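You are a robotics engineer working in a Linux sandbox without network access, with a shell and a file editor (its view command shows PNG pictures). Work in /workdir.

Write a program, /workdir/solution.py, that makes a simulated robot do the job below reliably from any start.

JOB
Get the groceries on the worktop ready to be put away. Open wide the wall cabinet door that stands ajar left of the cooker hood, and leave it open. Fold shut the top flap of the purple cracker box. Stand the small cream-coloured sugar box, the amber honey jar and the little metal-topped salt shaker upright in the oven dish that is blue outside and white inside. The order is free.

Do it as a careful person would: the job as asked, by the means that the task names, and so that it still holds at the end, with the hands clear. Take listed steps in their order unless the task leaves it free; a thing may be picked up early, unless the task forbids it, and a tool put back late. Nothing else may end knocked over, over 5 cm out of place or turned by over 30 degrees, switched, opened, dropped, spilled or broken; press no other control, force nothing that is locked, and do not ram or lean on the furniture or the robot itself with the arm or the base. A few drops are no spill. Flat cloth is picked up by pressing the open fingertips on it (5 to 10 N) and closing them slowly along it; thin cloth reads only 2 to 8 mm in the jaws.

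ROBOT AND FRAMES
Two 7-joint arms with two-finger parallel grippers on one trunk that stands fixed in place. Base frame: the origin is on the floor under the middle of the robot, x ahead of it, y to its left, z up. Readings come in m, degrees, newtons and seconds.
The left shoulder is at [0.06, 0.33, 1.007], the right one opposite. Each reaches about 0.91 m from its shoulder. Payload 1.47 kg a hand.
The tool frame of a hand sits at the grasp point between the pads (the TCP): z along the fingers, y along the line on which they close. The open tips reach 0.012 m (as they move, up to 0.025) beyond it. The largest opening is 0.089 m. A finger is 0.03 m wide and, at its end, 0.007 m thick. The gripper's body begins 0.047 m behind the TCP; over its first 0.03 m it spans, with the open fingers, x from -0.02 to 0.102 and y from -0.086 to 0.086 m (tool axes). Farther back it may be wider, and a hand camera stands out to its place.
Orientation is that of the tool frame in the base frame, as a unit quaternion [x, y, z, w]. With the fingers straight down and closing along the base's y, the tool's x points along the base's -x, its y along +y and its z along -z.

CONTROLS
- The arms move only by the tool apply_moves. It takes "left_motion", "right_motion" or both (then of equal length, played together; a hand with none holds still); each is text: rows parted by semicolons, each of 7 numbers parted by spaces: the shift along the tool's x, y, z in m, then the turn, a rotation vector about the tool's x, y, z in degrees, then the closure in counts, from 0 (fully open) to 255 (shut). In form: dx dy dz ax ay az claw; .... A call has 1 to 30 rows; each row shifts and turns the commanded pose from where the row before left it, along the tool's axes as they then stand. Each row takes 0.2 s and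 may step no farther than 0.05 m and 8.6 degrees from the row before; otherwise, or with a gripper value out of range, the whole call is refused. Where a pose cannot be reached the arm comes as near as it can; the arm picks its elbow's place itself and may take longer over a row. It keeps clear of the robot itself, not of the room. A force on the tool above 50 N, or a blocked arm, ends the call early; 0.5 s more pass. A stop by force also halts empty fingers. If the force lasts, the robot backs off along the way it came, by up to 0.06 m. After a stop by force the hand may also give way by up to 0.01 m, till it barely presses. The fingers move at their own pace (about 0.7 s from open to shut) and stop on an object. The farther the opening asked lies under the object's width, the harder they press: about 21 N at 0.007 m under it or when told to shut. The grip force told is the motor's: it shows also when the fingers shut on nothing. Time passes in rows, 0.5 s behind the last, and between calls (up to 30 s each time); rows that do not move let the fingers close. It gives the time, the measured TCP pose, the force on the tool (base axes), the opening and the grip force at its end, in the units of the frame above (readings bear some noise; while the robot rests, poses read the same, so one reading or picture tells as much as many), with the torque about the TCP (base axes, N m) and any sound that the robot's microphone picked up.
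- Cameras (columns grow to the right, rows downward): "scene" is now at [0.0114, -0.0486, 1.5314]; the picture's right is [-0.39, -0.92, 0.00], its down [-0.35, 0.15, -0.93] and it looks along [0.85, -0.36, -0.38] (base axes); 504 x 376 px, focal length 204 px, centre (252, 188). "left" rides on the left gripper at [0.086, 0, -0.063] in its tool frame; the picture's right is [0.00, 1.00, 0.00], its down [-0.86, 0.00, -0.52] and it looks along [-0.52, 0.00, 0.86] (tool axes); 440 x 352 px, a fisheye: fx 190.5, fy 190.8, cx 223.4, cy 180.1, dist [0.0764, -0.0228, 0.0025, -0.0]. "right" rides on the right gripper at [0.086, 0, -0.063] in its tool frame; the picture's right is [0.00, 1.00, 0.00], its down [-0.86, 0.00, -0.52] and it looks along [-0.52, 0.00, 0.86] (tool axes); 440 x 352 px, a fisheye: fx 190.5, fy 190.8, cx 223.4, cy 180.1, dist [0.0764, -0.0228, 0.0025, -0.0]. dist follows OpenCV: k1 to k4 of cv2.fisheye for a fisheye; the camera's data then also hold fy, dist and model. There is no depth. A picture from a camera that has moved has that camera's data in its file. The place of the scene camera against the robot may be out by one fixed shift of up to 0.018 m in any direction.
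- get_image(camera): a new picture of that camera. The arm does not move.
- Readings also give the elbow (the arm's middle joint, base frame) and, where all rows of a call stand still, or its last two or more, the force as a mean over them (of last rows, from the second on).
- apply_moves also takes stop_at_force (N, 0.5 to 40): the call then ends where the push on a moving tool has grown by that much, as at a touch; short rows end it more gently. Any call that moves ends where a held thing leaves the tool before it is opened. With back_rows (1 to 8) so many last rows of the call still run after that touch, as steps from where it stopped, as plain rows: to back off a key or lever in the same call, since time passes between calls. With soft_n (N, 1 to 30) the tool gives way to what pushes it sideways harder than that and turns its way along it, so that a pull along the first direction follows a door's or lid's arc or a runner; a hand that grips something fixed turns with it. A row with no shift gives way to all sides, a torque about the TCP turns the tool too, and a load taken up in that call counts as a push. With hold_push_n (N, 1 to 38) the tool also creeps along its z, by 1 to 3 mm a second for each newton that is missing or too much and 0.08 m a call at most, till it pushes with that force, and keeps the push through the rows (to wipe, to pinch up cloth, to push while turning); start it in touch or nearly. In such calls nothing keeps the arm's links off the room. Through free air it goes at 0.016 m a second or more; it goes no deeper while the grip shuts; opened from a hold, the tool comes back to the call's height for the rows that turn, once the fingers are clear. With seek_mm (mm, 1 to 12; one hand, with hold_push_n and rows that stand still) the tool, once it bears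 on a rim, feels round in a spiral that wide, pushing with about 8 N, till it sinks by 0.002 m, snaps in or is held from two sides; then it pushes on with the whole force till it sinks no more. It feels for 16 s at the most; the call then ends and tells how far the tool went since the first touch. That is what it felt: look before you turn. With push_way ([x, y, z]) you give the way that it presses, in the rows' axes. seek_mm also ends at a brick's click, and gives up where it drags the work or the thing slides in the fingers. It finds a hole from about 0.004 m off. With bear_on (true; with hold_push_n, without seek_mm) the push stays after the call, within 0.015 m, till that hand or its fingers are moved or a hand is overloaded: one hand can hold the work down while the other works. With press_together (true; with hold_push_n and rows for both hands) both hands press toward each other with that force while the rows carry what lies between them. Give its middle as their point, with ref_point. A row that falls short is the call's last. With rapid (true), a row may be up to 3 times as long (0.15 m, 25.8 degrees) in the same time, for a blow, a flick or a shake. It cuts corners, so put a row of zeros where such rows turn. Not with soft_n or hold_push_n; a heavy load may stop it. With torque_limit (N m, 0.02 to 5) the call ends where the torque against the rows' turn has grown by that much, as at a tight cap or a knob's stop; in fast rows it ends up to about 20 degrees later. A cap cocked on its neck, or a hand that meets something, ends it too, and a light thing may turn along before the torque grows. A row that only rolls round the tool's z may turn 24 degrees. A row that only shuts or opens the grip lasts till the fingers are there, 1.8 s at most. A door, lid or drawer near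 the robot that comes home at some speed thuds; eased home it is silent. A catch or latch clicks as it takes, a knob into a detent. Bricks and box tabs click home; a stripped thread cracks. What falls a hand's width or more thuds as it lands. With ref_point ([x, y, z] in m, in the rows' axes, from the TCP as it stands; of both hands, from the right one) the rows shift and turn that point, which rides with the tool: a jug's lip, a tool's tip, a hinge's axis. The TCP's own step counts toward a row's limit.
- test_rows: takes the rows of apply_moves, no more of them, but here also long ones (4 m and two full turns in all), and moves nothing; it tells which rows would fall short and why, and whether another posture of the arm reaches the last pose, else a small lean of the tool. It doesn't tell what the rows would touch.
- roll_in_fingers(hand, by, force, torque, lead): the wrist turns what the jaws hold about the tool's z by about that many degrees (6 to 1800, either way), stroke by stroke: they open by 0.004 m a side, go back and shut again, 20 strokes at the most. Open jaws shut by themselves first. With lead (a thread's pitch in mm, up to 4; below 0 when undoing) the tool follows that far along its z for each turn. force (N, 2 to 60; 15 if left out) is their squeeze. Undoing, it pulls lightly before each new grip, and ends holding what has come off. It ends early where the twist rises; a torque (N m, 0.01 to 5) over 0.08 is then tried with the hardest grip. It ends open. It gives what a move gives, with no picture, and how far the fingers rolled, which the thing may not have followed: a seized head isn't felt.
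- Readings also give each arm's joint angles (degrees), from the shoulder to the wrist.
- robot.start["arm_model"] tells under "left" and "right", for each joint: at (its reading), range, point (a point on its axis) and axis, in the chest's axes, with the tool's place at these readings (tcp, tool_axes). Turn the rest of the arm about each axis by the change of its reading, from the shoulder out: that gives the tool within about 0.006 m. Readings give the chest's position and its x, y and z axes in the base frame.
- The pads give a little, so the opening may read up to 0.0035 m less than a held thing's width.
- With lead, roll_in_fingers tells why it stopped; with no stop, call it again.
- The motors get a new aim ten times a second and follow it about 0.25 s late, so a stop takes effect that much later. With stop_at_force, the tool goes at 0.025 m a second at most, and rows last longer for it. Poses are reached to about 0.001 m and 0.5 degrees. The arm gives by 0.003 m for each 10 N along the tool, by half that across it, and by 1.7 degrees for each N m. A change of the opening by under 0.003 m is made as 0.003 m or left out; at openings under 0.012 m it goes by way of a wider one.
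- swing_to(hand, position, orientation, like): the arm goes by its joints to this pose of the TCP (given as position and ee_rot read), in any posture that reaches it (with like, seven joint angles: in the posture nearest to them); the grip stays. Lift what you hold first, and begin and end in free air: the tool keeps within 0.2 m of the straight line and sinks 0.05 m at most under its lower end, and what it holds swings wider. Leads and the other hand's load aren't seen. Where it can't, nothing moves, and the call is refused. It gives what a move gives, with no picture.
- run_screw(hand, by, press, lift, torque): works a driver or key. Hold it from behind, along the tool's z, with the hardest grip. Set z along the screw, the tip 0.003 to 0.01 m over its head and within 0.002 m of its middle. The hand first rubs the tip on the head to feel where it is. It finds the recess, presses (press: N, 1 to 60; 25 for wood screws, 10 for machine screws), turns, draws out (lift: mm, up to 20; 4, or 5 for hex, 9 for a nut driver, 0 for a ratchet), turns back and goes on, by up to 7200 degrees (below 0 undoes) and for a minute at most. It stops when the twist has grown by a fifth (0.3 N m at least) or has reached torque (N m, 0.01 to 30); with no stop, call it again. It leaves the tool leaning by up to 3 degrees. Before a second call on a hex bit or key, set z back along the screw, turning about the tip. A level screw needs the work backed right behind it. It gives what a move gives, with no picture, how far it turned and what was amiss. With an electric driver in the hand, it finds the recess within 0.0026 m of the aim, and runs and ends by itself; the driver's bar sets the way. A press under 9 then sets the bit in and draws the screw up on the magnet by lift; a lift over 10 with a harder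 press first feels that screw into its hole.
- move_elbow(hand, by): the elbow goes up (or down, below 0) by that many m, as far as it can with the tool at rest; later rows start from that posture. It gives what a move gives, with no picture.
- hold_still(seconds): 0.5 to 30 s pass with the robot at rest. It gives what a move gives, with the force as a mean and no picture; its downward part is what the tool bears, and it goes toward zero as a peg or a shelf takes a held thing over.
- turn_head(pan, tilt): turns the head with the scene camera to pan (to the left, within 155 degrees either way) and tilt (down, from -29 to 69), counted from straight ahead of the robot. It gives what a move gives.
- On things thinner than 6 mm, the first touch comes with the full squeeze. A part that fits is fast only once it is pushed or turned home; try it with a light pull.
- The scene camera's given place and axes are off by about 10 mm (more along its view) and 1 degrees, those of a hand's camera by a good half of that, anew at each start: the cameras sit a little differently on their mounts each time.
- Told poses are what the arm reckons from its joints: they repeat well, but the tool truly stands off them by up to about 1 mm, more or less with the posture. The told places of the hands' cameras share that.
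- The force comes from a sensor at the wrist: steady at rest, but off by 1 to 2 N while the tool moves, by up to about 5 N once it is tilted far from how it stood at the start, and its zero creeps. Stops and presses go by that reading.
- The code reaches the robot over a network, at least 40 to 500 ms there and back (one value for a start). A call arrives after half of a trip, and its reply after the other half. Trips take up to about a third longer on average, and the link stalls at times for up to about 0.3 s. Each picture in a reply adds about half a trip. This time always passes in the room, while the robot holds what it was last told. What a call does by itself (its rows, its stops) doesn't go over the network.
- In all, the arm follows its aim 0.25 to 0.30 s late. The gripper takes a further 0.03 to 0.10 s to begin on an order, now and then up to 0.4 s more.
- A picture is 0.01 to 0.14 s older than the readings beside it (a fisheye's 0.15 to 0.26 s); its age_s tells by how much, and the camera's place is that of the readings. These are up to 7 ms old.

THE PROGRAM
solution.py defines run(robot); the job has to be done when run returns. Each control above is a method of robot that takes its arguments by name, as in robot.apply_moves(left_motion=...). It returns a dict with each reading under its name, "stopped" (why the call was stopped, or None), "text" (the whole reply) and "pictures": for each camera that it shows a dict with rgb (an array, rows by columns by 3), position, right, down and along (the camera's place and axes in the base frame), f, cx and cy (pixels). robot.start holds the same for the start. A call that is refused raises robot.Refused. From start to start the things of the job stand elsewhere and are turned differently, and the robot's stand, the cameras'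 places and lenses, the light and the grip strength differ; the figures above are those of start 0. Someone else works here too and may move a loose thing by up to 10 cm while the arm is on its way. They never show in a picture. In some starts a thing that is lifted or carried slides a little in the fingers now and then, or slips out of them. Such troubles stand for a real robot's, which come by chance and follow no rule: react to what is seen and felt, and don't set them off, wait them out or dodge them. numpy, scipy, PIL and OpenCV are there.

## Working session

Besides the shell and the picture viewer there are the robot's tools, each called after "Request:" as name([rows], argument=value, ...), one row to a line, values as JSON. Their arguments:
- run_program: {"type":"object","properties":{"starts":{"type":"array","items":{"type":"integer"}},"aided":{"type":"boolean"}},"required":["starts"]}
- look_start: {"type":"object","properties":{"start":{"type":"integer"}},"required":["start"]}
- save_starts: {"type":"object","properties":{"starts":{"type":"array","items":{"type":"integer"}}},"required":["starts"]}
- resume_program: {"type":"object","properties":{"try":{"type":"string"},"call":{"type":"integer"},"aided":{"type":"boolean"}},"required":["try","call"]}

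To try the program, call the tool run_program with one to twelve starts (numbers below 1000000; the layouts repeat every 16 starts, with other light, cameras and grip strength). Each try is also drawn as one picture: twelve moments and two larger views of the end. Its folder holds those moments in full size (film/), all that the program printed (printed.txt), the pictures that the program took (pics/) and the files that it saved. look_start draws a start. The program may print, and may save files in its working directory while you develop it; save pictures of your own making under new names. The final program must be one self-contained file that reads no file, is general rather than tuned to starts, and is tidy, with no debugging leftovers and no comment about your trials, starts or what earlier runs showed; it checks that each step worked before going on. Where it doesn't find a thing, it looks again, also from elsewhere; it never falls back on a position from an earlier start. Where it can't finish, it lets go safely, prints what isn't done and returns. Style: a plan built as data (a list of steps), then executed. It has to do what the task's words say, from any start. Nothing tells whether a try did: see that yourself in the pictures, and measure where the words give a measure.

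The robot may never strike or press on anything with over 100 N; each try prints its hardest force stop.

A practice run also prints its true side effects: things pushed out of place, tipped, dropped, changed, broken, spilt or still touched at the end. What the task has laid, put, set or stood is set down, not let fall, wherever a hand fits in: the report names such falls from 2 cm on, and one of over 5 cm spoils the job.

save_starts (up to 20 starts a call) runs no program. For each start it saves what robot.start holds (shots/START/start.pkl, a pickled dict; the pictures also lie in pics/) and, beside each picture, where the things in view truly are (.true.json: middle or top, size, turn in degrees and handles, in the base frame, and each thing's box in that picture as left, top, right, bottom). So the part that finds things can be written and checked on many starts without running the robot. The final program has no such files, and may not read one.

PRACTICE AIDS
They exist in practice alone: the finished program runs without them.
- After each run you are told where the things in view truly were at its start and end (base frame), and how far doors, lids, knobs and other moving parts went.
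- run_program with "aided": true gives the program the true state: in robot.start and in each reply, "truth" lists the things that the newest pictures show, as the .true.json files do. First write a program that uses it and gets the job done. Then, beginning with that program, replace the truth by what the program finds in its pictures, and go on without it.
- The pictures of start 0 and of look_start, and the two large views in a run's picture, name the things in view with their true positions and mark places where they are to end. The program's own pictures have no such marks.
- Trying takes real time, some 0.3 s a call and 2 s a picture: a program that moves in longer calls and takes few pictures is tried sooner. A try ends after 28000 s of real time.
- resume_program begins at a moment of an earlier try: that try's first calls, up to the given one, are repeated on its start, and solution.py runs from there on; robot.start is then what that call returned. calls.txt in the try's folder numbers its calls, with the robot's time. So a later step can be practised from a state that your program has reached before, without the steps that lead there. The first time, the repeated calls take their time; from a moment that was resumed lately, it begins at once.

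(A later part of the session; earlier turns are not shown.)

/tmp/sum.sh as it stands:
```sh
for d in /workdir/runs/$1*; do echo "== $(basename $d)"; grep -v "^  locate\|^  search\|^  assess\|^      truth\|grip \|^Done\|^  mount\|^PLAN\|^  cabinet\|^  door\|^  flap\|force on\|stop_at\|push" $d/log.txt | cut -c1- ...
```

Request:
run_program(starts=[49,52,53,57,62], aided=true)

```text
start 49: the program ran to its end; ended at 427 s after 232 calls; force stops 0; side effects: none; picture: runs/013_start49/film.png
truly, at the start (base frame, m): middle wall cabinet right door middle [0.578, -0.639, 1.846], turned to 29.0 degrees (shut 0.0, open 100.0); cracker box flap middle [0.562, 0.14, 1.158], turned to 59.9 degrees (shut 0.0, open 190.0); sugar box middle [0.503, -0.502, 1.0], turned 23.0 degrees; oven dish middle [0.642, -0.11, 0.945], turned 168.0 degrees; honey jar middle [0.545, -0.332, 0.963], turned -159.0 degrees; salt shaker middle [0.712, -0.455, 0.959], turned -179.0 degrees; sugar box flap middle [0.505, -0.506, 1.085], turned to -0.0 degrees (shut 0.0, open 190.0); lid middle [0.545, -0.332, 1.007], turned -159.0 degrees; cracker sleeve middle [0.55, 0.174, 1.019], turned -90.0 degrees; cracker box middle [0.55, 0.14, 1.02], turned -90.0 degrees; cracker sleeve middle [0.55, 0.106, 1.019], turned -70.0 degrees
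truly, at the end (base frame, m): middle wall cabinet right door middle [0.578, -0.639, 1.846], turned to 29.0 degrees (shut 0.0, open 100.0); cracker box flap middle [0.562, 0.14, 1.158], turned to 59.9 degrees (shut 0.0, open 190.0); sugar box middle [0.591, -0.127, 1.006], turned 5.0 degrees; oven dish middle [0.642, -0.11, 0.945], turned 168.0 degrees; honey jar middle [0.706, -0.124, 0.969], turned -141.0 degrees; salt shaker middle [0.641, -0.048, 0.965], turned 152.0 degrees; sugar box flap middle [0.592, -0.131, 1.091], turned to -0.0 degrees (shut 0.0, open 190.0); cracker sleeve middle [0.55, 0.106, 1.019], turned -70.0 degrees; cracker box middle [0.55, 0.14, 1.02], turned -90.0 degrees; cracker sleeve middle [0.55, 0.174, 1.019], turned -90.0 degrees; lid middle [0.706, -0.124, 1.013], turned -141.0 degrees
truly, parts that move: middle wall cabinet right door turns from 0 (shut) to 100 (open) degrees: 29 at the start, 29 to 29 on the way, 29 at the end; cracker box flap turns from 0 (shut) to 190 (open) degrees: 59.9 at the start, 59.9 to 59.9 on the way, 59.9 at the end; sugar box flap turns from 0 (shut) to 190 (open) degrees: -0 at the start, -0 to 1.9 on the way, -0 at the end; front left burner knob turns from 0 (shut) to 160 (open) degrees: 0 at the start, 0 to 0 on the way, 0 at the end; toaster browning dial turns from 0 (shut) to 250 (open) degrees: 100 at the start, 100 to 100 on the way, 100 at the end; toaster lever slides from 0 (shut) to 76 (open) mm: -0 at the start, -0 to -0 on the way, -0 at the end; wide top drawer slides from 0 (shut) to 480 (open) mm: 0 at the start, 0 to 0 on the way, 0 at the end

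start 52: the program ran to its end; ended at 472 s after 239 calls; force stops 0; side effects: none; picture: runs/013_start52/film.png
truly, at the start (base frame, m): middle wall cabinet right door middle [0.578, -0.589, 1.846], turned to 29.0 degrees (shut 0.0, open 100.0); cracker box flap middle [0.562, 0.19, 1.158], turned to 59.9 degrees (shut 0.0, open 190.0); sugar box middle [0.512, -0.422, 1.0], turned 147.0 degrees; oven dish middle [0.518, -0.07, 0.945], turned 5.0 degrees; honey jar middle [0.478, -0.273, 0.963], turned 24.0 degrees; salt shaker middle [0.743, -0.357, 0.959], turned -47.0 degrees; sugar box flap middle [0.514, -0.419, 1.085], turned to -0.0 degrees (shut 0.0, open 190.0); lid middle [0.478, -0.273, 1.007], turned 24.0 degrees; cracker sleeve middle [0.55, 0.224, 1.019], turned -90.0 degrees; cracker box middle [0.55, 0.19, 1.02], turned -90.0 degrees; cracker sleeve middle [0.55, 0.156, 1.019], turned -70.0 degrees
truly, at the end (base frame, m): middle wall cabinet right door middle [0.578, -0.589, 1.846], turned to 29.0 degrees (shut 0.0, open 100.0); cracker box flap middle [0.562, 0.19, 1.158], turned to 59.9 degrees (shut 0.0, open 190.0); sugar box middle [0.474, -0.102, 1.006], turned -166.0 degrees; oven dish middle [0.518, -0.07, 0.945], turned 5.0 degrees; honey jar middle [0.582, -0.063, 0.969], turned 100.0 degrees; salt shaker middle [0.482, -0.028, 0.965], turned 29.0 degrees; sugar box flap middle [0.473, -0.098, 1.091], turned to -0.0 degrees (shut 0.0, open 190.0); lid middle [0.582, -0.063, 1.013], turned 100.0 degrees; cracker sleeve middle [0.55, 0.224, 1.019], turned -90.0 degrees; cracker sleeve middle [0.55, 0.156, 1.019], turned -70.0 degrees; cracker box middle [0.55, 0.19, 1.02], turned -90.0 degrees
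truly, parts that move: middle wall cabinet right door turns from 0 (shut) to 100 (open) degrees: 29 at the start, 29 to 29 on the way, 29 at the end; cracker box flap turns from 0 (shut) to 190 (open) degrees: 59.9 at the start, 59.9 to 59.9 on the way, 59.9 at the end; sugar box flap turns from 0 (shut) to 190 (open) degrees: -0 at the start, -0 to -0 on the way, -0 at the end; front left burner knob turns from 0 (shut) to 160 (open) degrees: 0 at the start, 0 to 0 on the way, 0 at the end; toaster browning dial turns from 0 (shut) to 250 (open) degrees: 100 at the start, 100 to 100 on the way, 100 at the end; toaster lever slides from 0 (shut) to 76 (open) mm: -0 at the start, -0 to -0 on the way, -0 at the end; wide top drawer slides from 0 (shut) to 480 (open) mm: 0 at the start, 0 to 0 on the way, 0 at the end; back left burner knob turns from 0 (shut) to 160 (open) degrees: 0 at the start, 0 to 0 on the way, 0 at the end

start 53: the program ran to its end; ended at 535 s after 297 calls; force stops 0; side effects: none; picture: runs/013_start53/film.png
truly, at the start (base frame, m): middle wall cabinet right door middle [0.528, -0.639, 1.846], turned to 29.0 degrees (shut 0.0, open 100.0); cracker box flap middle [0.512, 0.14, 1.158], turned to 59.9 degrees (shut 0.0, open 190.0); sugar box middle [0.373, -0.508, 1.0], turned -97.0 degrees; oven dish middle [0.56, -0.1, 0.945], turned 0.0 degrees; honey jar middle [0.503, -0.305, 0.963], turned 80.0 degrees; salt shaker middle [0.726, -0.34, 0.959], turned 114.0 degrees; sugar box flap middle [0.369, -0.507, 1.085], turned to -0.0 degrees (shut 0.0, open 190.0); lid middle [0.503, -0.305, 1.007], turned 80.0 degrees; cracker sleeve middle [0.5, 0.174, 1.019], turned -90.0 degrees; cracker box middle [0.5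, 0.14, 1.02], turned -90.0 degrees; cracker sleeve middle [0.5, 0.106, 1.019], turned -70.0 degrees
truly, at the end (base frame, m): middle wall cabinet right door middle [0.528, -0.639, 1.846], turned to 29.0 degrees (shut 0.0, open 100.0); cracker box flap middle [0.512, 0.14, 1.158], turned to 59.9 degrees (shut 0.0, open 190.0); sugar box middle [0.543, -0.159, 1.006], turned 4.0 degrees; oven dish middle [0.56, -0.1, 0.945], turned 0.0 degrees; honey jar middle [0.628, -0.099, 0.969], turned 86.0 degrees; salt shaker middle [0.481, -0.085, 0.965], turned -142.0 degrees; sugar box flap middle [0.543, -0.163, 1.091], turned to -0.0 degrees (shut 0.0, open 190.0); cracker sleeve middle [0.5, 0.106, 1.019], turned -70.0 degrees; lid middle [0.628, -0.099, 1.013], turned 86.0 degrees; cracker box middle [0.5, 0.14, 1.02], turned -90.0 degrees; cracker sleeve middle [0.5, 0.174, 1.019], turned -90.0 degrees
truly, parts that move: middle wall cabinet right door turns from 0 (shut) to 100 (open) degrees: 29 at the start, 29 to 29 on the way, 29 at the end; cracker box flap turns from 0 (shut) to 190 (open) degrees: 59.9 at the start, 59.9 to 59.9 on the way, 59.9 at the end; sugar box flap turns from 0 (shut) to 190 (open) degrees: -0 at the start, -0 to 0.1 on the way, -0 at the end; front left burner knob turns from 0 (shut) to 160 (open) degrees: 0 at the start, 0 to 0 on the way, 0 at the end; toaster browning dial turns from 0 (shut) to 250 (open) degrees: 100 at the start, 100 to 100 on the way, 100 at the end; toaster lever slides from 0 (shut) to 76 (open) mm: -0 at the start, -0 to -0 on the way, -0 at the end; wide top drawer slides from 0 (shut) to 480 (open) mm: 0 at the start, 0 to 0 on the way, 0 at the end; back left burner knob turns from 0 (shut) to 160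 (open) degrees: 0 at the start, 0 to 0 on the way, 0 at the end

start 57: the program ran to its end; ended at 472 s after 228 calls; force stops 0; side effects: none; picture: runs/013_start57/film.png
truly, at the start (base frame, m): middle wall cabinet right door middle [0.578, -0.589, 1.846], turned to 29.0 degrees (shut 0.0, open 100.0); cracker box flap middle [0.562, 0.19, 1.158], turned to 59.9 degrees (shut 0.0, open 190.0); sugar box middle [0.537, -0.611, 1.0], turned 89.0 degrees; oven dish middle [0.733, -0.064, 0.945], turned -14.0 degrees; honey jar middle [0.52, -0.26, 0.963], turned -90.0 degrees; salt shaker middle [0.47, -0.35, 0.959], turned 112.0 degrees; lid middle [0.52, -0.26, 1.007], turned -90.0 degrees; cracker sleeve middle [0.55, 0.224, 1.019], turned -90.0 degrees; cracker box middle [0.55, 0.19, 1.02], turned -90.0 degrees; cracker sleeve middle [0.55, 0.156, 1.019], turned -70.0 degrees; sugar box flap middle [0.541, -0.611, 1.085], turned to -0.0 degrees (shut 0.0, open 190.0)
truly, at the end (base frame, m): middle wall cabinet right door middle [0.578, -0.589, 1.846], turned to 29.0 degrees (shut 0.0, open 100.0); cracker box flap middle [0.562, 0.19, 1.158], turned to 59.9 degrees (shut 0.0, open 190.0); sugar box middle [0.766, -0.116, 1.006], turned 167.0 degrees; oven dish middle [0.733, -0.064, 0.945], turned -14.0 degrees; honey jar middle [0.703, -0.033, 0.969], turned -80.0 degrees; salt shaker middle [0.803, -0.05, 0.965], turned 9.0 degrees; cracker sleeve middle [0.55, 0.224, 1.019], turned -90.0 degrees; cracker sleeve middle [0.55, 0.156, 1.019], turned -70.0 degrees; cracker box middle [0.55, 0.19, 1.02], turned -90.0 degrees; lid middle [0.703, -0.033, 1.013], turned -80.0 degrees; sugar box flap middle [0.766, -0.112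, 1.091], turned to -0.0 degrees (shut 0.0, open 190.0)
truly, parts that move: middle wall cabinet right door turns from 0 (shut) to 100 (open) degrees: 29 at the start, 29 to 29 on the way, 29 at the end; cracker box flap turns from 0 (shut) to 190 (open) degrees: 59.9 at the start, 59.9 to 59.9 on the way, 59.9 at the end; sugar box flap turns from 0 (shut) to 190 (open) degrees: -0 at the start, -0 to 2.1 on the way, -0 at the end; front left burner knob turns from 0 (shut) to 160 (open) degrees: 0 at the start, 0 to 0 on the way, 0 at the end; toaster browning dial turns from 0 (shut) to 250 (open) degrees: 100 at the start, 100 to 100 on the way, 100 at the end; toaster lever slides from 0 (shut) to 76 (open) mm: -0 at the start, -0 to -0 on the way, -0 at the end; wide top drawer slides from 0 (shut) to 480 (open) mm: 0 at the start, 0 to 0 on the way, 0 at the end; back left burner knob turns from 0 (shut) to 160 (open) degrees: 0 at the start, 0 to 0 on the way, 0 at the end

start 62: the program ran to its end; ended at 338 s after 182 calls; force stops 0; side effects: none; picture: runs/013_start62/film.png
truly, at the start (base frame, m): middle wall cabinet right door middle [0.478, -0.689, 1.846], turned to 29.0 degrees (shut 0.0, open 100.0); cracker box flap middle [0.462, 0.09, 1.158], turned to 59.9 degrees (shut 0.0, open 190.0); sugar box middle [0.343, -0.539, 1.0], turned 158.0 degrees; oven dish middle [0.665, -0.145, 0.945], turned 169.0 degrees; honey jar middle [0.375, -0.37, 0.963], turned -57.0 degrees; salt shaker middle [0.794, -0.329, 0.959], turned -46.0 degrees; lid middle [0.375, -0.37, 1.007], turned -57.0 degrees; sugar box flap middle [0.344, -0.535, 1.085], turned to -0.0 degrees (shut 0.0, open 190.0); cracker sleeve middle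 [0.45, 0.124, 1.019], turned -90.0 degrees; cracker box middle [0.45, 0.09, 1.02], turned -90.0 degrees; cracker sleeve middle [0.45, 0.056, 1.019], turned -70.0 degrees
truly, at the end (base frame, m): middle wall cabinet right door middle [0.478, -0.689, 1.846], turned to 29.0 degrees (shut 0.0, open 100.0); cracker box flap middle [0.462, 0.09, 1.158], turned to 59.9 degrees (shut 0.0, open 190.0); sugar box middle [0.611, -0.178, 1.006], turned 166.0 degrees; oven dish middle [0.665, -0.145, 0.945], turned 169.0 degrees; honey jar middle [0.735, -0.154, 0.969], turned -55.0 degrees; salt shaker middle [0.642, -0.107, 0.965], turned 33.0 degrees; cracker sleeve middle [0.45, 0.056, 1.019], turned -70.0 degrees; sugar box flap middle [0.611, -0.174, 1.091], turned to -0.0 degrees (shut 0.0, open 190.0); cracker box middle [0.45, 0.09, 1.02], turned -90.0 degrees; cracker sleeve middle [0.45, 0.124, 1.019], turned -90.0 degrees
truly, parts that move: middle wall cabinet right door turns from 0 (shut) to 100 (open) degrees: 29 at the start, 29 to 29 on the way, 29 at the end; cracker box flap turns from 0 (shut) to 190 (open) degrees: 59.9 at the start, 59.9 to 59.9 on the way, 59.9 at the end; sugar box flap turns from 0 (shut) to 190 (open) degrees: -0 at the start, -0 to 2.5 on the way, -0 at the end; toaster browning dial turns from 0 (shut) to 250 (open) degrees: 100 at the start, 100 to 100 on the way, 100 at the end; toaster lever slides from 0 (shut) to 76 (open) mm: -0 at the start, -0 to -0 on the way, -0 at the end; wide top drawer slides from 0 (shut) to 480 (open) mm: 0 at the start, 0 to 0 on the way, 0 at the end; front left burner knob turns from 0 (shut) to 160 (open) degrees: 0 at the start, 0 to 0 on the way, 0 at the end
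```

```bash
sh /tmp/sum.sh 013
```

```text
== 013_start49
TOPPLED salt shaker
Setback in trying to stand the salt shaker in the oven dish: toppled on purpose.
    215s apply_moves stopped in row 6 (right hand): the held thing left the tool; the commanded pose is now the []
Setback in trying to stand the salt shaker in the oven dish: the right arm was stopped: stopped in row 6 (right hand): the held thing left the tool; the commanded pose is
END sim 427s cpu 67s
== 013_start52
TOPPLED salt shaker
Setback in trying to stand the salt shaker in the oven dish: toppled on purpose.
Setback in trying to stand the salt shaker in the oven dish: the right arm has no clear way.
Setback in trying to stand the sugar box in the oven dish: the right arm has no clear way.
END sim 471s cpu 80s
== 013_start53
TOPPLED salt shaker
Setback in trying to stand the salt shaker in the oven dish: toppled on purpose.
Setback in trying to stand the salt shaker in the oven dish: the right arm has no clear way.
    403s apply_moves stopped in row 8 (right hand): the held thing left the tool; the commanded pose is now the ['heard: thud']
Setback in trying to stand the salt shaker in the oven dish: the right arm was stopped: stopped in row 8 (right hand): the held thing left the tool; the commanded pose is
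END sim 534s cpu 76s
== 013_start57
TOPPLED salt shaker
Setback in trying to stand the salt shaker in the oven dish: toppled on purpose.
    261s apply_moves stopped in row 4 (right hand): the held thing left the tool; the commanded pose is now the []
Setback in trying to stand the honey jar in the oven dish: the right arm was stopped: stopped in row 4 (right hand): the held thing left the tool; the commanded pose is n
END sim 471s cpu 62s
== 013_start62
TOPPLED honey jar
Setback in trying to stand the honey jar in the oven dish: toppled on purpose.
END sim 337s cpu 46s
```

```bash
cd /workdir; ls; ls dev; wc -l dev/p*.py; cat dev/build.sh; ls tries 2>/dev/null | tail -30
```

```text
dev
pics
runs
shots
solution.py
start0
base.py
build.sh
clean.py
close.pkl
e1.py
e2.py
e3.py
e4.py
ed.py
exp_common.py
fake.py
fakeall.sh
m1.png
m2.png
mont.py
mounts.pkl
p1_geometry.py
p2_arm.py
p3_planning.py
p4a_views.py
p4b_finding.py
p5_job.py
p5_steps_aided.py
p8_topple.py
p9_spy.py
t1.py
t2.py
t3.py
t4.py
tab.py
vis.py
  251 dev/p1_geometry.py
  187 dev/p2_arm.py
  306 dev/p3_planning.py
  176 dev/p4a_views.py
  252 dev/p4b_finding.py
  397 dev/p5_job.py
  167 dev/p5_steps_aided.py
   29 dev/p8_topple.py
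   75 dev/p9_spy.py
 1840 total
cd /workdir; cat dev/p1_geometry.py dev/p2_arm.py dev/p3_planning.py dev/p4a_views.py dev/p4b_finding.py dev/p5_job.py > dev/clean.py
if [ "$1" = spy ]; then cat dev/clean.py dev/p9_spy.py > solution.py; else cp dev/clean.py solution.py; fi
python3 -c "import solution"
```

```bash
cd /workdir/dev; cat p5_job.py
```

```text
# ----------------------------------------------------------------------- steps

# From where each hand looks over the worktop (place, heading and tilt): first as a rule,
# then if something is still missing.
LOOKOUTS = {
    "right": ([((0.35, -0.33, 1.26), 0, 42), ((0.35, -0.58, 1.26), -15, 48),
               ((0.53, -0.46, 1.24), 15, 60), ((0.54, -0.17, 1.25), 0, 48),
               ((0.36, -0.08, 1.27), 30, 40)],
              [((0.52, 0.0, 1.27), 20, 35), ((0.64, -0.28, 1.22), 0, 50),
               ((0.52, -0.64, 1.23), 25, 45), ((0.32, -0.46, 1.23), 0, 25),
               ((0.32, -0.2, 1.23), 10, 25)]),
    "left": ([((0.50, 0.44, 1.28), -45, 52), ((0.34, 0.14, 1.29), -15, 48),
              ((0.31, 0.36, 1.28), -15, 52)],
             [((0.55, 0.2, 1.3), -20, 35), ((0.42, 0.52, 1.27), -60, 55),
              ((0.30, 0.33, 1.28), 0, 35)]),
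}
WIDE_OPEN = 88              # the least angle at which the door counts as wide open


class Job:
    """The robot at work in the kitchen."""

    def __init__(self, robot):
        self.robot, self.kitchen = robot, Kitchen()
        self.left, self.right = Arm(robot, "left"), Arm(robot, "right")
        self.order = list(GROCERIES)
        self.load = None            # the Transfer of the thing in the right hand
        self.set_down = set()       # the things that the hand has stood in the dish

    # Moving

    def go(self, arm, goal, onward=(), stride=0.035):
        """Takes the hand, with what it holds, round everything to the goal, in a
        posture from which it can go on through the onward poses."""
        if (goal[2, 2] > 0.34) != (arm.pose[2, 2] > 0.34):
            rests = [tool_pose([0.48, arm.shoulder[1], 1.26], 0, 58),
                     tool_pose([0.42, arm.shoulder[1], 1.34], 0, 116)]
            first, second = rests[::-1] if arm.pose[2, 2] > 0.34 else rests
            self.go(arm, first)
            arm.relax()
            arm.move(second)
        on_tool, without = hand_balls(arm.opening), []
        if self.load and arm is self.right:
            without = [self.load.name]
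            on_tool = np.vstack([on_tool, carried(np.linalg.inv(self.load.grasp), skin(self.load.name))])
        route = find_route(arm, goal, onward, on_tool, self.kitchen.solids(without))
        if route is None:
            raise NoWay(f"the {arm.hand} arm has no clear way")
        arm.move(*route, stride=stride)

    def rest(self, arm):
        """Brings the hand up in front of its shoulder, with the arm untwisted."""
        self.go(arm, tool_pose([0.48, arm.shoulder[1], 1.26], 0, 58))
        arm.relax()

    def wake(self):
        """Turns the hands round so that their cameras face the worktop."""
        for arm in (self.right, self.left):
            if abs(hand_heading(arm.pose)) > 120:
                side, place = np.sign(arm.shoulder[1]), where(arm.pose)
                arm.move(tool_pose(place + [0, 0, 0.01], -120 * side, 0),
                         tool_pose(place + [0.03, 0, 0.04], 0, 25) @ turn(Z, 50 * side), stride=0.04)

    # Looking

    def look(self, arm):
        arm.wait(0.5)
        picture = self.robot.get_image(camera=arm.hand)["pictures"][arm.hand]
        balls = np.vstack([each.body(each.joints, hand_balls(each.opening))[0]
                           for each in (self.left, self.right)])
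        return View(picture, np.eye(4) if arm.mount is None else arm.mount, arm.pose, balls)

    def tour(self, arm, lookouts):
        """Views from those of the lookouts that the hand can get to."""
        views = []
        for lookout in lookouts:
            with suppress(NoWay):
                self.go(arm, tool_pose(*lookout), stride=0.04)
                views.append(self.look(arm))
        if not views:
            raise NoWay(f"the {arm.hand} hand gets to no lookout")
        return views

    def survey(self, names=(DISH, CRACKERS, SUGAR, HONEY, SALT)):
        """Finds the things anew; it looks from further places for those that it misses."""
        views = {self.right: [], self.left: []}
        finders = {name: self.left if name == CRACKERS else self.right for name in names}
        for further in (0, 1):
            for arm in views:
                if any(finders[name] is arm for name in names):
                    arm.grip(0)
                    views[arm] += self.tour(arm, LOOKOUTS[arm.hand][further])
                    if arm.mount is None:
                        arm.mount = calibrate(views[arm])
                    if self.kitchen.cabinet is None:
                        self.kitchen.cabinet = find_cabinet(views[arm])
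            if self.kitchen.cabinet is not None:
                names = [name for name in names if not self.find(name, views[finders[name]])]

    def find(self, name, views):
        """Searches the whole worktop for the thing, unless it stands where it was set down."""
        kitchen = self.kitchen
        if self.stands_in_dish(name):
            known = assess(kitchen, name, views)
            if known.shown < 1 or known.quality > FAINT:
                return True
        pose = search(kitchen, name, views)
        if pose is None:
            kitchen.things.pop(name, None)
            return False
        kitchen.things[name] = pose
        if name == CRACKERS:
            kitchen.flap_angle = measure_flap(kitchen, views)
        return True

    def nearby(self, name, views):
        """The best sighting of the thing near its known pose, and how far that is from it."""
        known = self.pose_of(name)
        sighting = locate(self.kitchen, name, views, where(known), (0.12, 0.12), shift(-where(known)) @ known)
        return sighting, np.abs(carried(sighting.pose, skin(name)) - carried(known, skin(name))).max()

    def track(self, name, views):
        """Finds the thing again near where it was, and tells how far it has moved."""
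        sighting, distance = self.nearby(name, views)
        if sighting.shown < 0.15 or sighting.quality < FAINT:
            raise Setback(f"the {name} is no longer where it was")
        self.kitchen.things[name] = sighting.pose
        return distance

    def has_moved(self, name, views):
        """Whether the views clearly show the thing beside its known place."""
        known = assess(self.kitchen, name, views)
        if known.shown < 0.15:
            return False
        sighting, distance = self.nearby(name, views)
        return (distance > 0.015 and sighting.shown > 0.15 and known.score < 0.8 * sighting.score
                and sighting.quality > max(known.quality + 0.12, CLEAR))

    def pose_of(self, name):
        if name not in self.kitchen.things:
            raise Setback(f"the {name} was not found")
        return self.kitchen.things[name]

    def look_at_door(self):
        """Measures the door's angle, from further places if it does not show clearly."""
        if self.kitchen.cabinet is None:
            raise Setback("the cabinet was not found")
        x, y, _ = where(self.kitchen.cabinet)
        self.right.grip(0)
        views = []
        for offsets in ((0.42, 0.22), (0.55, 0.32, 0.1)):
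            views += self.tour(self.right, [((max(x - 0.33, 0.35), y + offset, 1.32), -70 * offset, 122)
                                            for offset in offsets])
            angle, clarity = find_door(views, self.kitchen.cabinet)
            if clarity > 0.2:
                self.kitchen.door_angle = angle
                return
        raise Setback("the door does not show clearly")

    # The flap

    def flap_is_shut(self):
        return CRACKERS in self.kitchen.things and self.kitchen.flap_angle == 0

    def fold_flap(self):
        """A fingertip sweeps the flap forward and down, and presses its tab home."""
        arm = self.left

        def fingertip_at(angle, lift):
            length, _, height, _ = SHAPES[CRACKERS]
            hinge = self.pose_of(CRACKERS) @ shift([length / 2, 0, height / 2])
            tip = apply(turn(Y, angle), np.array([-0.046 * X]))[0] + lift * Z
            return fingertip_on(hinge @ tool_pose(tip, 0, 35))

        arm.grip(0)
        for _ in range(3):
            self.go(arm, fingertip_at(60, 0.1) @ shift([-0.07, 0, 0]) @ turn(Y, 15))
            views = [self.look(arm)]
            self.go(arm, fingertip_at(60, 0.09))
            if self.track(CRACKERS, [*views, self.look(arm)]) < 0.015:
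                break
        start = max(self.kitchen.flap_angle + 30, 100)
        arm.move(fingertip_at(start, 0.04),
                 *[fingertip_at(angle, 0.004) for angle in np.linspace(start, 8, 6)], stride=0.006)
        if not arm.move(fingertip_at(0, -0.012), stride=0.0015, feel=4):
            raise Setback("the finger missed the flap")
        arm.move(fingertip_at(0, 0.03), fingertip_at(60, 0.09), stride=0.015)
        self.survey([CRACKERS])

    # The groceries

    def stands_in_dish(self, name):
        return (name in self.set_down and {name, DISH} <= set(self.kitchen.things)
                and in_dish(self.kitchen, name))

    def choose_order(self):
        names = [name for name in GROCERIES if name in self.kitchen.things]
        if names and DISH in self.kitchen.things:
            transfers = plan_transfers(self.right, self.kitchen, list(itertools.permutations(names)),
                                       spots_in_dish(self.kitchen))
            self.order = [transfer.name for transfer in transfers] + sorted(set(GROCERIES) - set(names))

    def plan_transfer(self, name, held=None):
        """How to bring the thing into the dish, leaving room for those that are to follow."""
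        self.pose_of(name), self.pose_of(DISH)
        waiting = [other for other in self.order if other != name and other in self.kitchen.things
                   and not self.stands_in_dish(other)]
        for transfer in ways_to_move(self.right, self.kitchen, (name, *waiting), held):
            if transfer.cost < HOPELESS / 4:
                return transfer
        raise NoWay(f"there is no way to bring the {name} into the dish")

    def pick_up(self, name):
        arm, things = self.right, self.kitchen.things
        for attempt in range(4):
            arm.grip(spread(name, APPROACH))
            transfer = self.plan_transfer(name)
            grasp = things[name] @ transfer.grasp
            self.go(arm, grasp @ shift(-STAND_OFF * Z), [grasp, shift(0.03 * Z) @ grasp])
            views = [self.look(arm)]
            if self.track(name, views) > 0.008:
                continue
            if attempt == 0 and any(self.has_moved(other, views) for other in things
                                    if other != name and not self.stands_in_dish(other)):
                self.survey()
                continue
            arm.move(things[name] @ transfer.grasp @ shift(-STAND_OFF / 2 * Z), stride=0.015)
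            if self.track(name, [self.look(arm)]) < 0.008:
                break
            arm.move(arm.pose @ shift(-STAND_OFF / 2 * Z), stride=0.015)
        else:
            raise Setback(f"the {name} does not stay in one place")
        grasp = things[name] @ transfer.grasp
        if arm.move(grasp @ shift(-0.04 * Z), grasp, stride=0.005, feel=6):
            raise Setback(f"the fingers bumped into something by the {name}")
        self.set_down.discard(name)
        arm.grip(0)
        if abs(arm.opening - SHAPES[name][1] + 0.002) > 0.006:
            raise Setback(f"the fingers did not close on the {name}")
        arm.grip(arm.opening - 0.008)
        self.load = replace(transfer, place=things[name])
        arm.move(shift(0.02 * Z) @ grasp, stride=0.007)
        return transfer

    def carry(self, place):
        """Brings the load to just above the place."""
        tool = place @ self.load.grasp
        self.go(self.right, above(place, self.load.name) @ self.load.grasp,
                [tool, tool @ shift(-STAND_OFF * Z)], stride=0.018)

    def put_down(self, place):
        """Lowers the load till it stands (sooner, if it has slid down in the fingers),
        lets go of it and draws the hand back."""
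        arm, name = self.right, self.load.name
        tool = place @ self.load.grasp
        if arm.move(shift(0.044 * Z) @ tool, stride=0.005, feel=5):
            raise Setback(f"something is in the way of the {name}")
        arm.move(shift(-0.012 * Z) @ tool, stride=0.002, feel=3.5)
        if not arm.holding:
            raise Setback(f"the {name} has slipped from the fingers")
        arm.grip(spread(name, RELEASE))
        self.load, self.kitchen.things[name] = None, place
        arm.move(arm.pose @ shift(-STAND_OFF * Z), stride=0.012)

    def pat(self, name):
        """Presses a box's flap home, since the pads lift it when the box slides between them."""
        arm = self.right
        top = where(self.pose_of(name)) + Z * SHAPES[name][2] / 2
        touching = fingertip_on(shift(top - where(arm.pose)) @ arm.pose)
        arm.grip(0)
        self.go(arm, shift(0.035 * Z) @ touching, [touching])
        if not arm.move(shift(-0.01 * Z) @ touching, stride=0.002, feel=3.5):
            raise Setback(f"the {name} does not stand where it was set down")
        arm.move(shift(0.035 * Z) @ touching, stride=0.012)

    def stand_in_dish(self, name):
        arm = self.right
        self.rest(arm)
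        transfer = self.pick_up(name)
        for _ in range(3):
            self.carry(transfer.place)
            self.kitchen.things[name] = arm.pose @ np.linalg.inv(transfer.grasp)
            views = [self.look(arm)]
            if not self.has_moved(DISH, views):
                break
            if self.set_down:
                raise Setback(f"the {DISH} has been moved")
            self.track(DISH, views)
            transfer = self.plan_transfer(name, transfer.grasp)
        self.put_down(transfer.place)
        self.set_down.add(name)
        views = [self.look(arm)]
        if name == SUGAR and upright(transfer.place):
            self.pat(name)
        self.rest(arm)
        if assess(self.kitchen, name, [*views, self.look(arm)]).quality < FAINT:
            self.survey([DISH, SUGAR, HONEY, SALT])

    # The door

    def door_is_open(self):
        return (self.kitchen.door_angle or 0) >= WIDE_OPEN

    def open_door(self):
        """The shut fingers reach behind the door's edge and swing it round to its stop."""
        arm, kitchen = self.right, self.kitchen
        self.look_at_door()
        pushing, start = plan_door_push(arm, kitchen), kitchen.door_angle
        self.go(arm, pushing(start, 0.06, 0.08), [pushing(angle) for angle in np.linspace(start, DOOR_STOP, 8)])
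        if arm.move(pushing(start, 0.06), stride=0.005, feel=6):
            raise Setback("the fingers did not get behind the door")
        if not arm.move(*[pushing(angle) for angle in np.linspace(start, 90, 12)], stride=0.005, feel=8):
            arm.move(*[pushing(DOOR_STOP + more) for more in (-5, 0, 5)], stride=0.002, feel=4)
        eased = arm.pose @ np.linalg.inv(pushing(DOOR_STOP)) @ pushing(DOOR_STOP - 10, 0.05)
        arm.move(eased, eased @ shift(-0.06 * Z), stride=0.015)
        kitchen.door_angle = DOOR_STOP
        self.look_at_door()

    # Setbacks

    def let_go(self):
        """Puts back what the hand still holds, and draws both hands clear."""
        arm = self.right
        if self.load:
            name = self.load.name
            arm.wait(1.0)
            if arm.holding:
                with suppress(Setback):
                    arm.move(shift(0.02 * Z) @ arm.pose, stride=0.01)
                    self.carry(self.load.place)
                    self.put_down(self.load.place)
        if self.load:
            if arm.holding:
                with suppress(Setback):
                    arm.move(shift(Z * (WORKTOP + 0.02 - arm.pose[2, 3])) @ arm.pose, stride=0.003, feel=3.5)
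            self.load = None
            self.kitchen.things.pop(name, None)
        if 0.01 < arm.opening:
            arm.grip(FULL_OPENING)
        for arm in (self.left, self.right):
            if not 1.2 < arm.pose[2, 3] < 1.4:
                with suppress(Setback):
                    arm.move(shift(0.03 * Z) @ arm.pose @ shift(-STAND_OFF * Z), stride=0.012)


@dataclass
class Step:
    aim: str
    is_done: Callable[[], bool]
    do: Callable[[], None]
    tries: int = 3


def make_plan(job):
    """The job as a list of steps."""
    return [Step("fold the cracker box's flap shut", job.flap_is_shut, job.fold_flap),
            *[Step(f"stand the {name} in the oven dish", partial(job.stands_in_dish, name),
                   partial(job.stand_in_dish, name), tries=6) for name in job.order],
            Step("open the cabinet door wide", job.door_is_open, job.open_door)]


def carry_out(job, step):
    """Tries the step till it is done, clearing up and looking again after each setback."""
    for _ in range(step.tries):
        if step.is_done():
            return
        try:
            step.do()
        except Setback as setback:
            print(f"Setback in trying to {step.aim}: {setback}.")
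            job.let_go()
            with suppress(Setback):
                job.survey()
            if isinstance(setback, NoWay):
                return


def run(robot):
    job = Job(robot)
    with suppress(Setback):
        job.wake()
        job.survey()
        job.look_at_door()
        job.rest(job.right)
        job.choose_order()
    plan = make_plan(job)
    for _ in range(3):
        for step in plan:
            carry_out(job, step)
        with suppress(Setback):
            job.survey()
        if all(step.is_done() for step in plan):
            break
    for step in plan:
        print("Done:" if step.is_done() else "NOT DONE:", step.aim)
```

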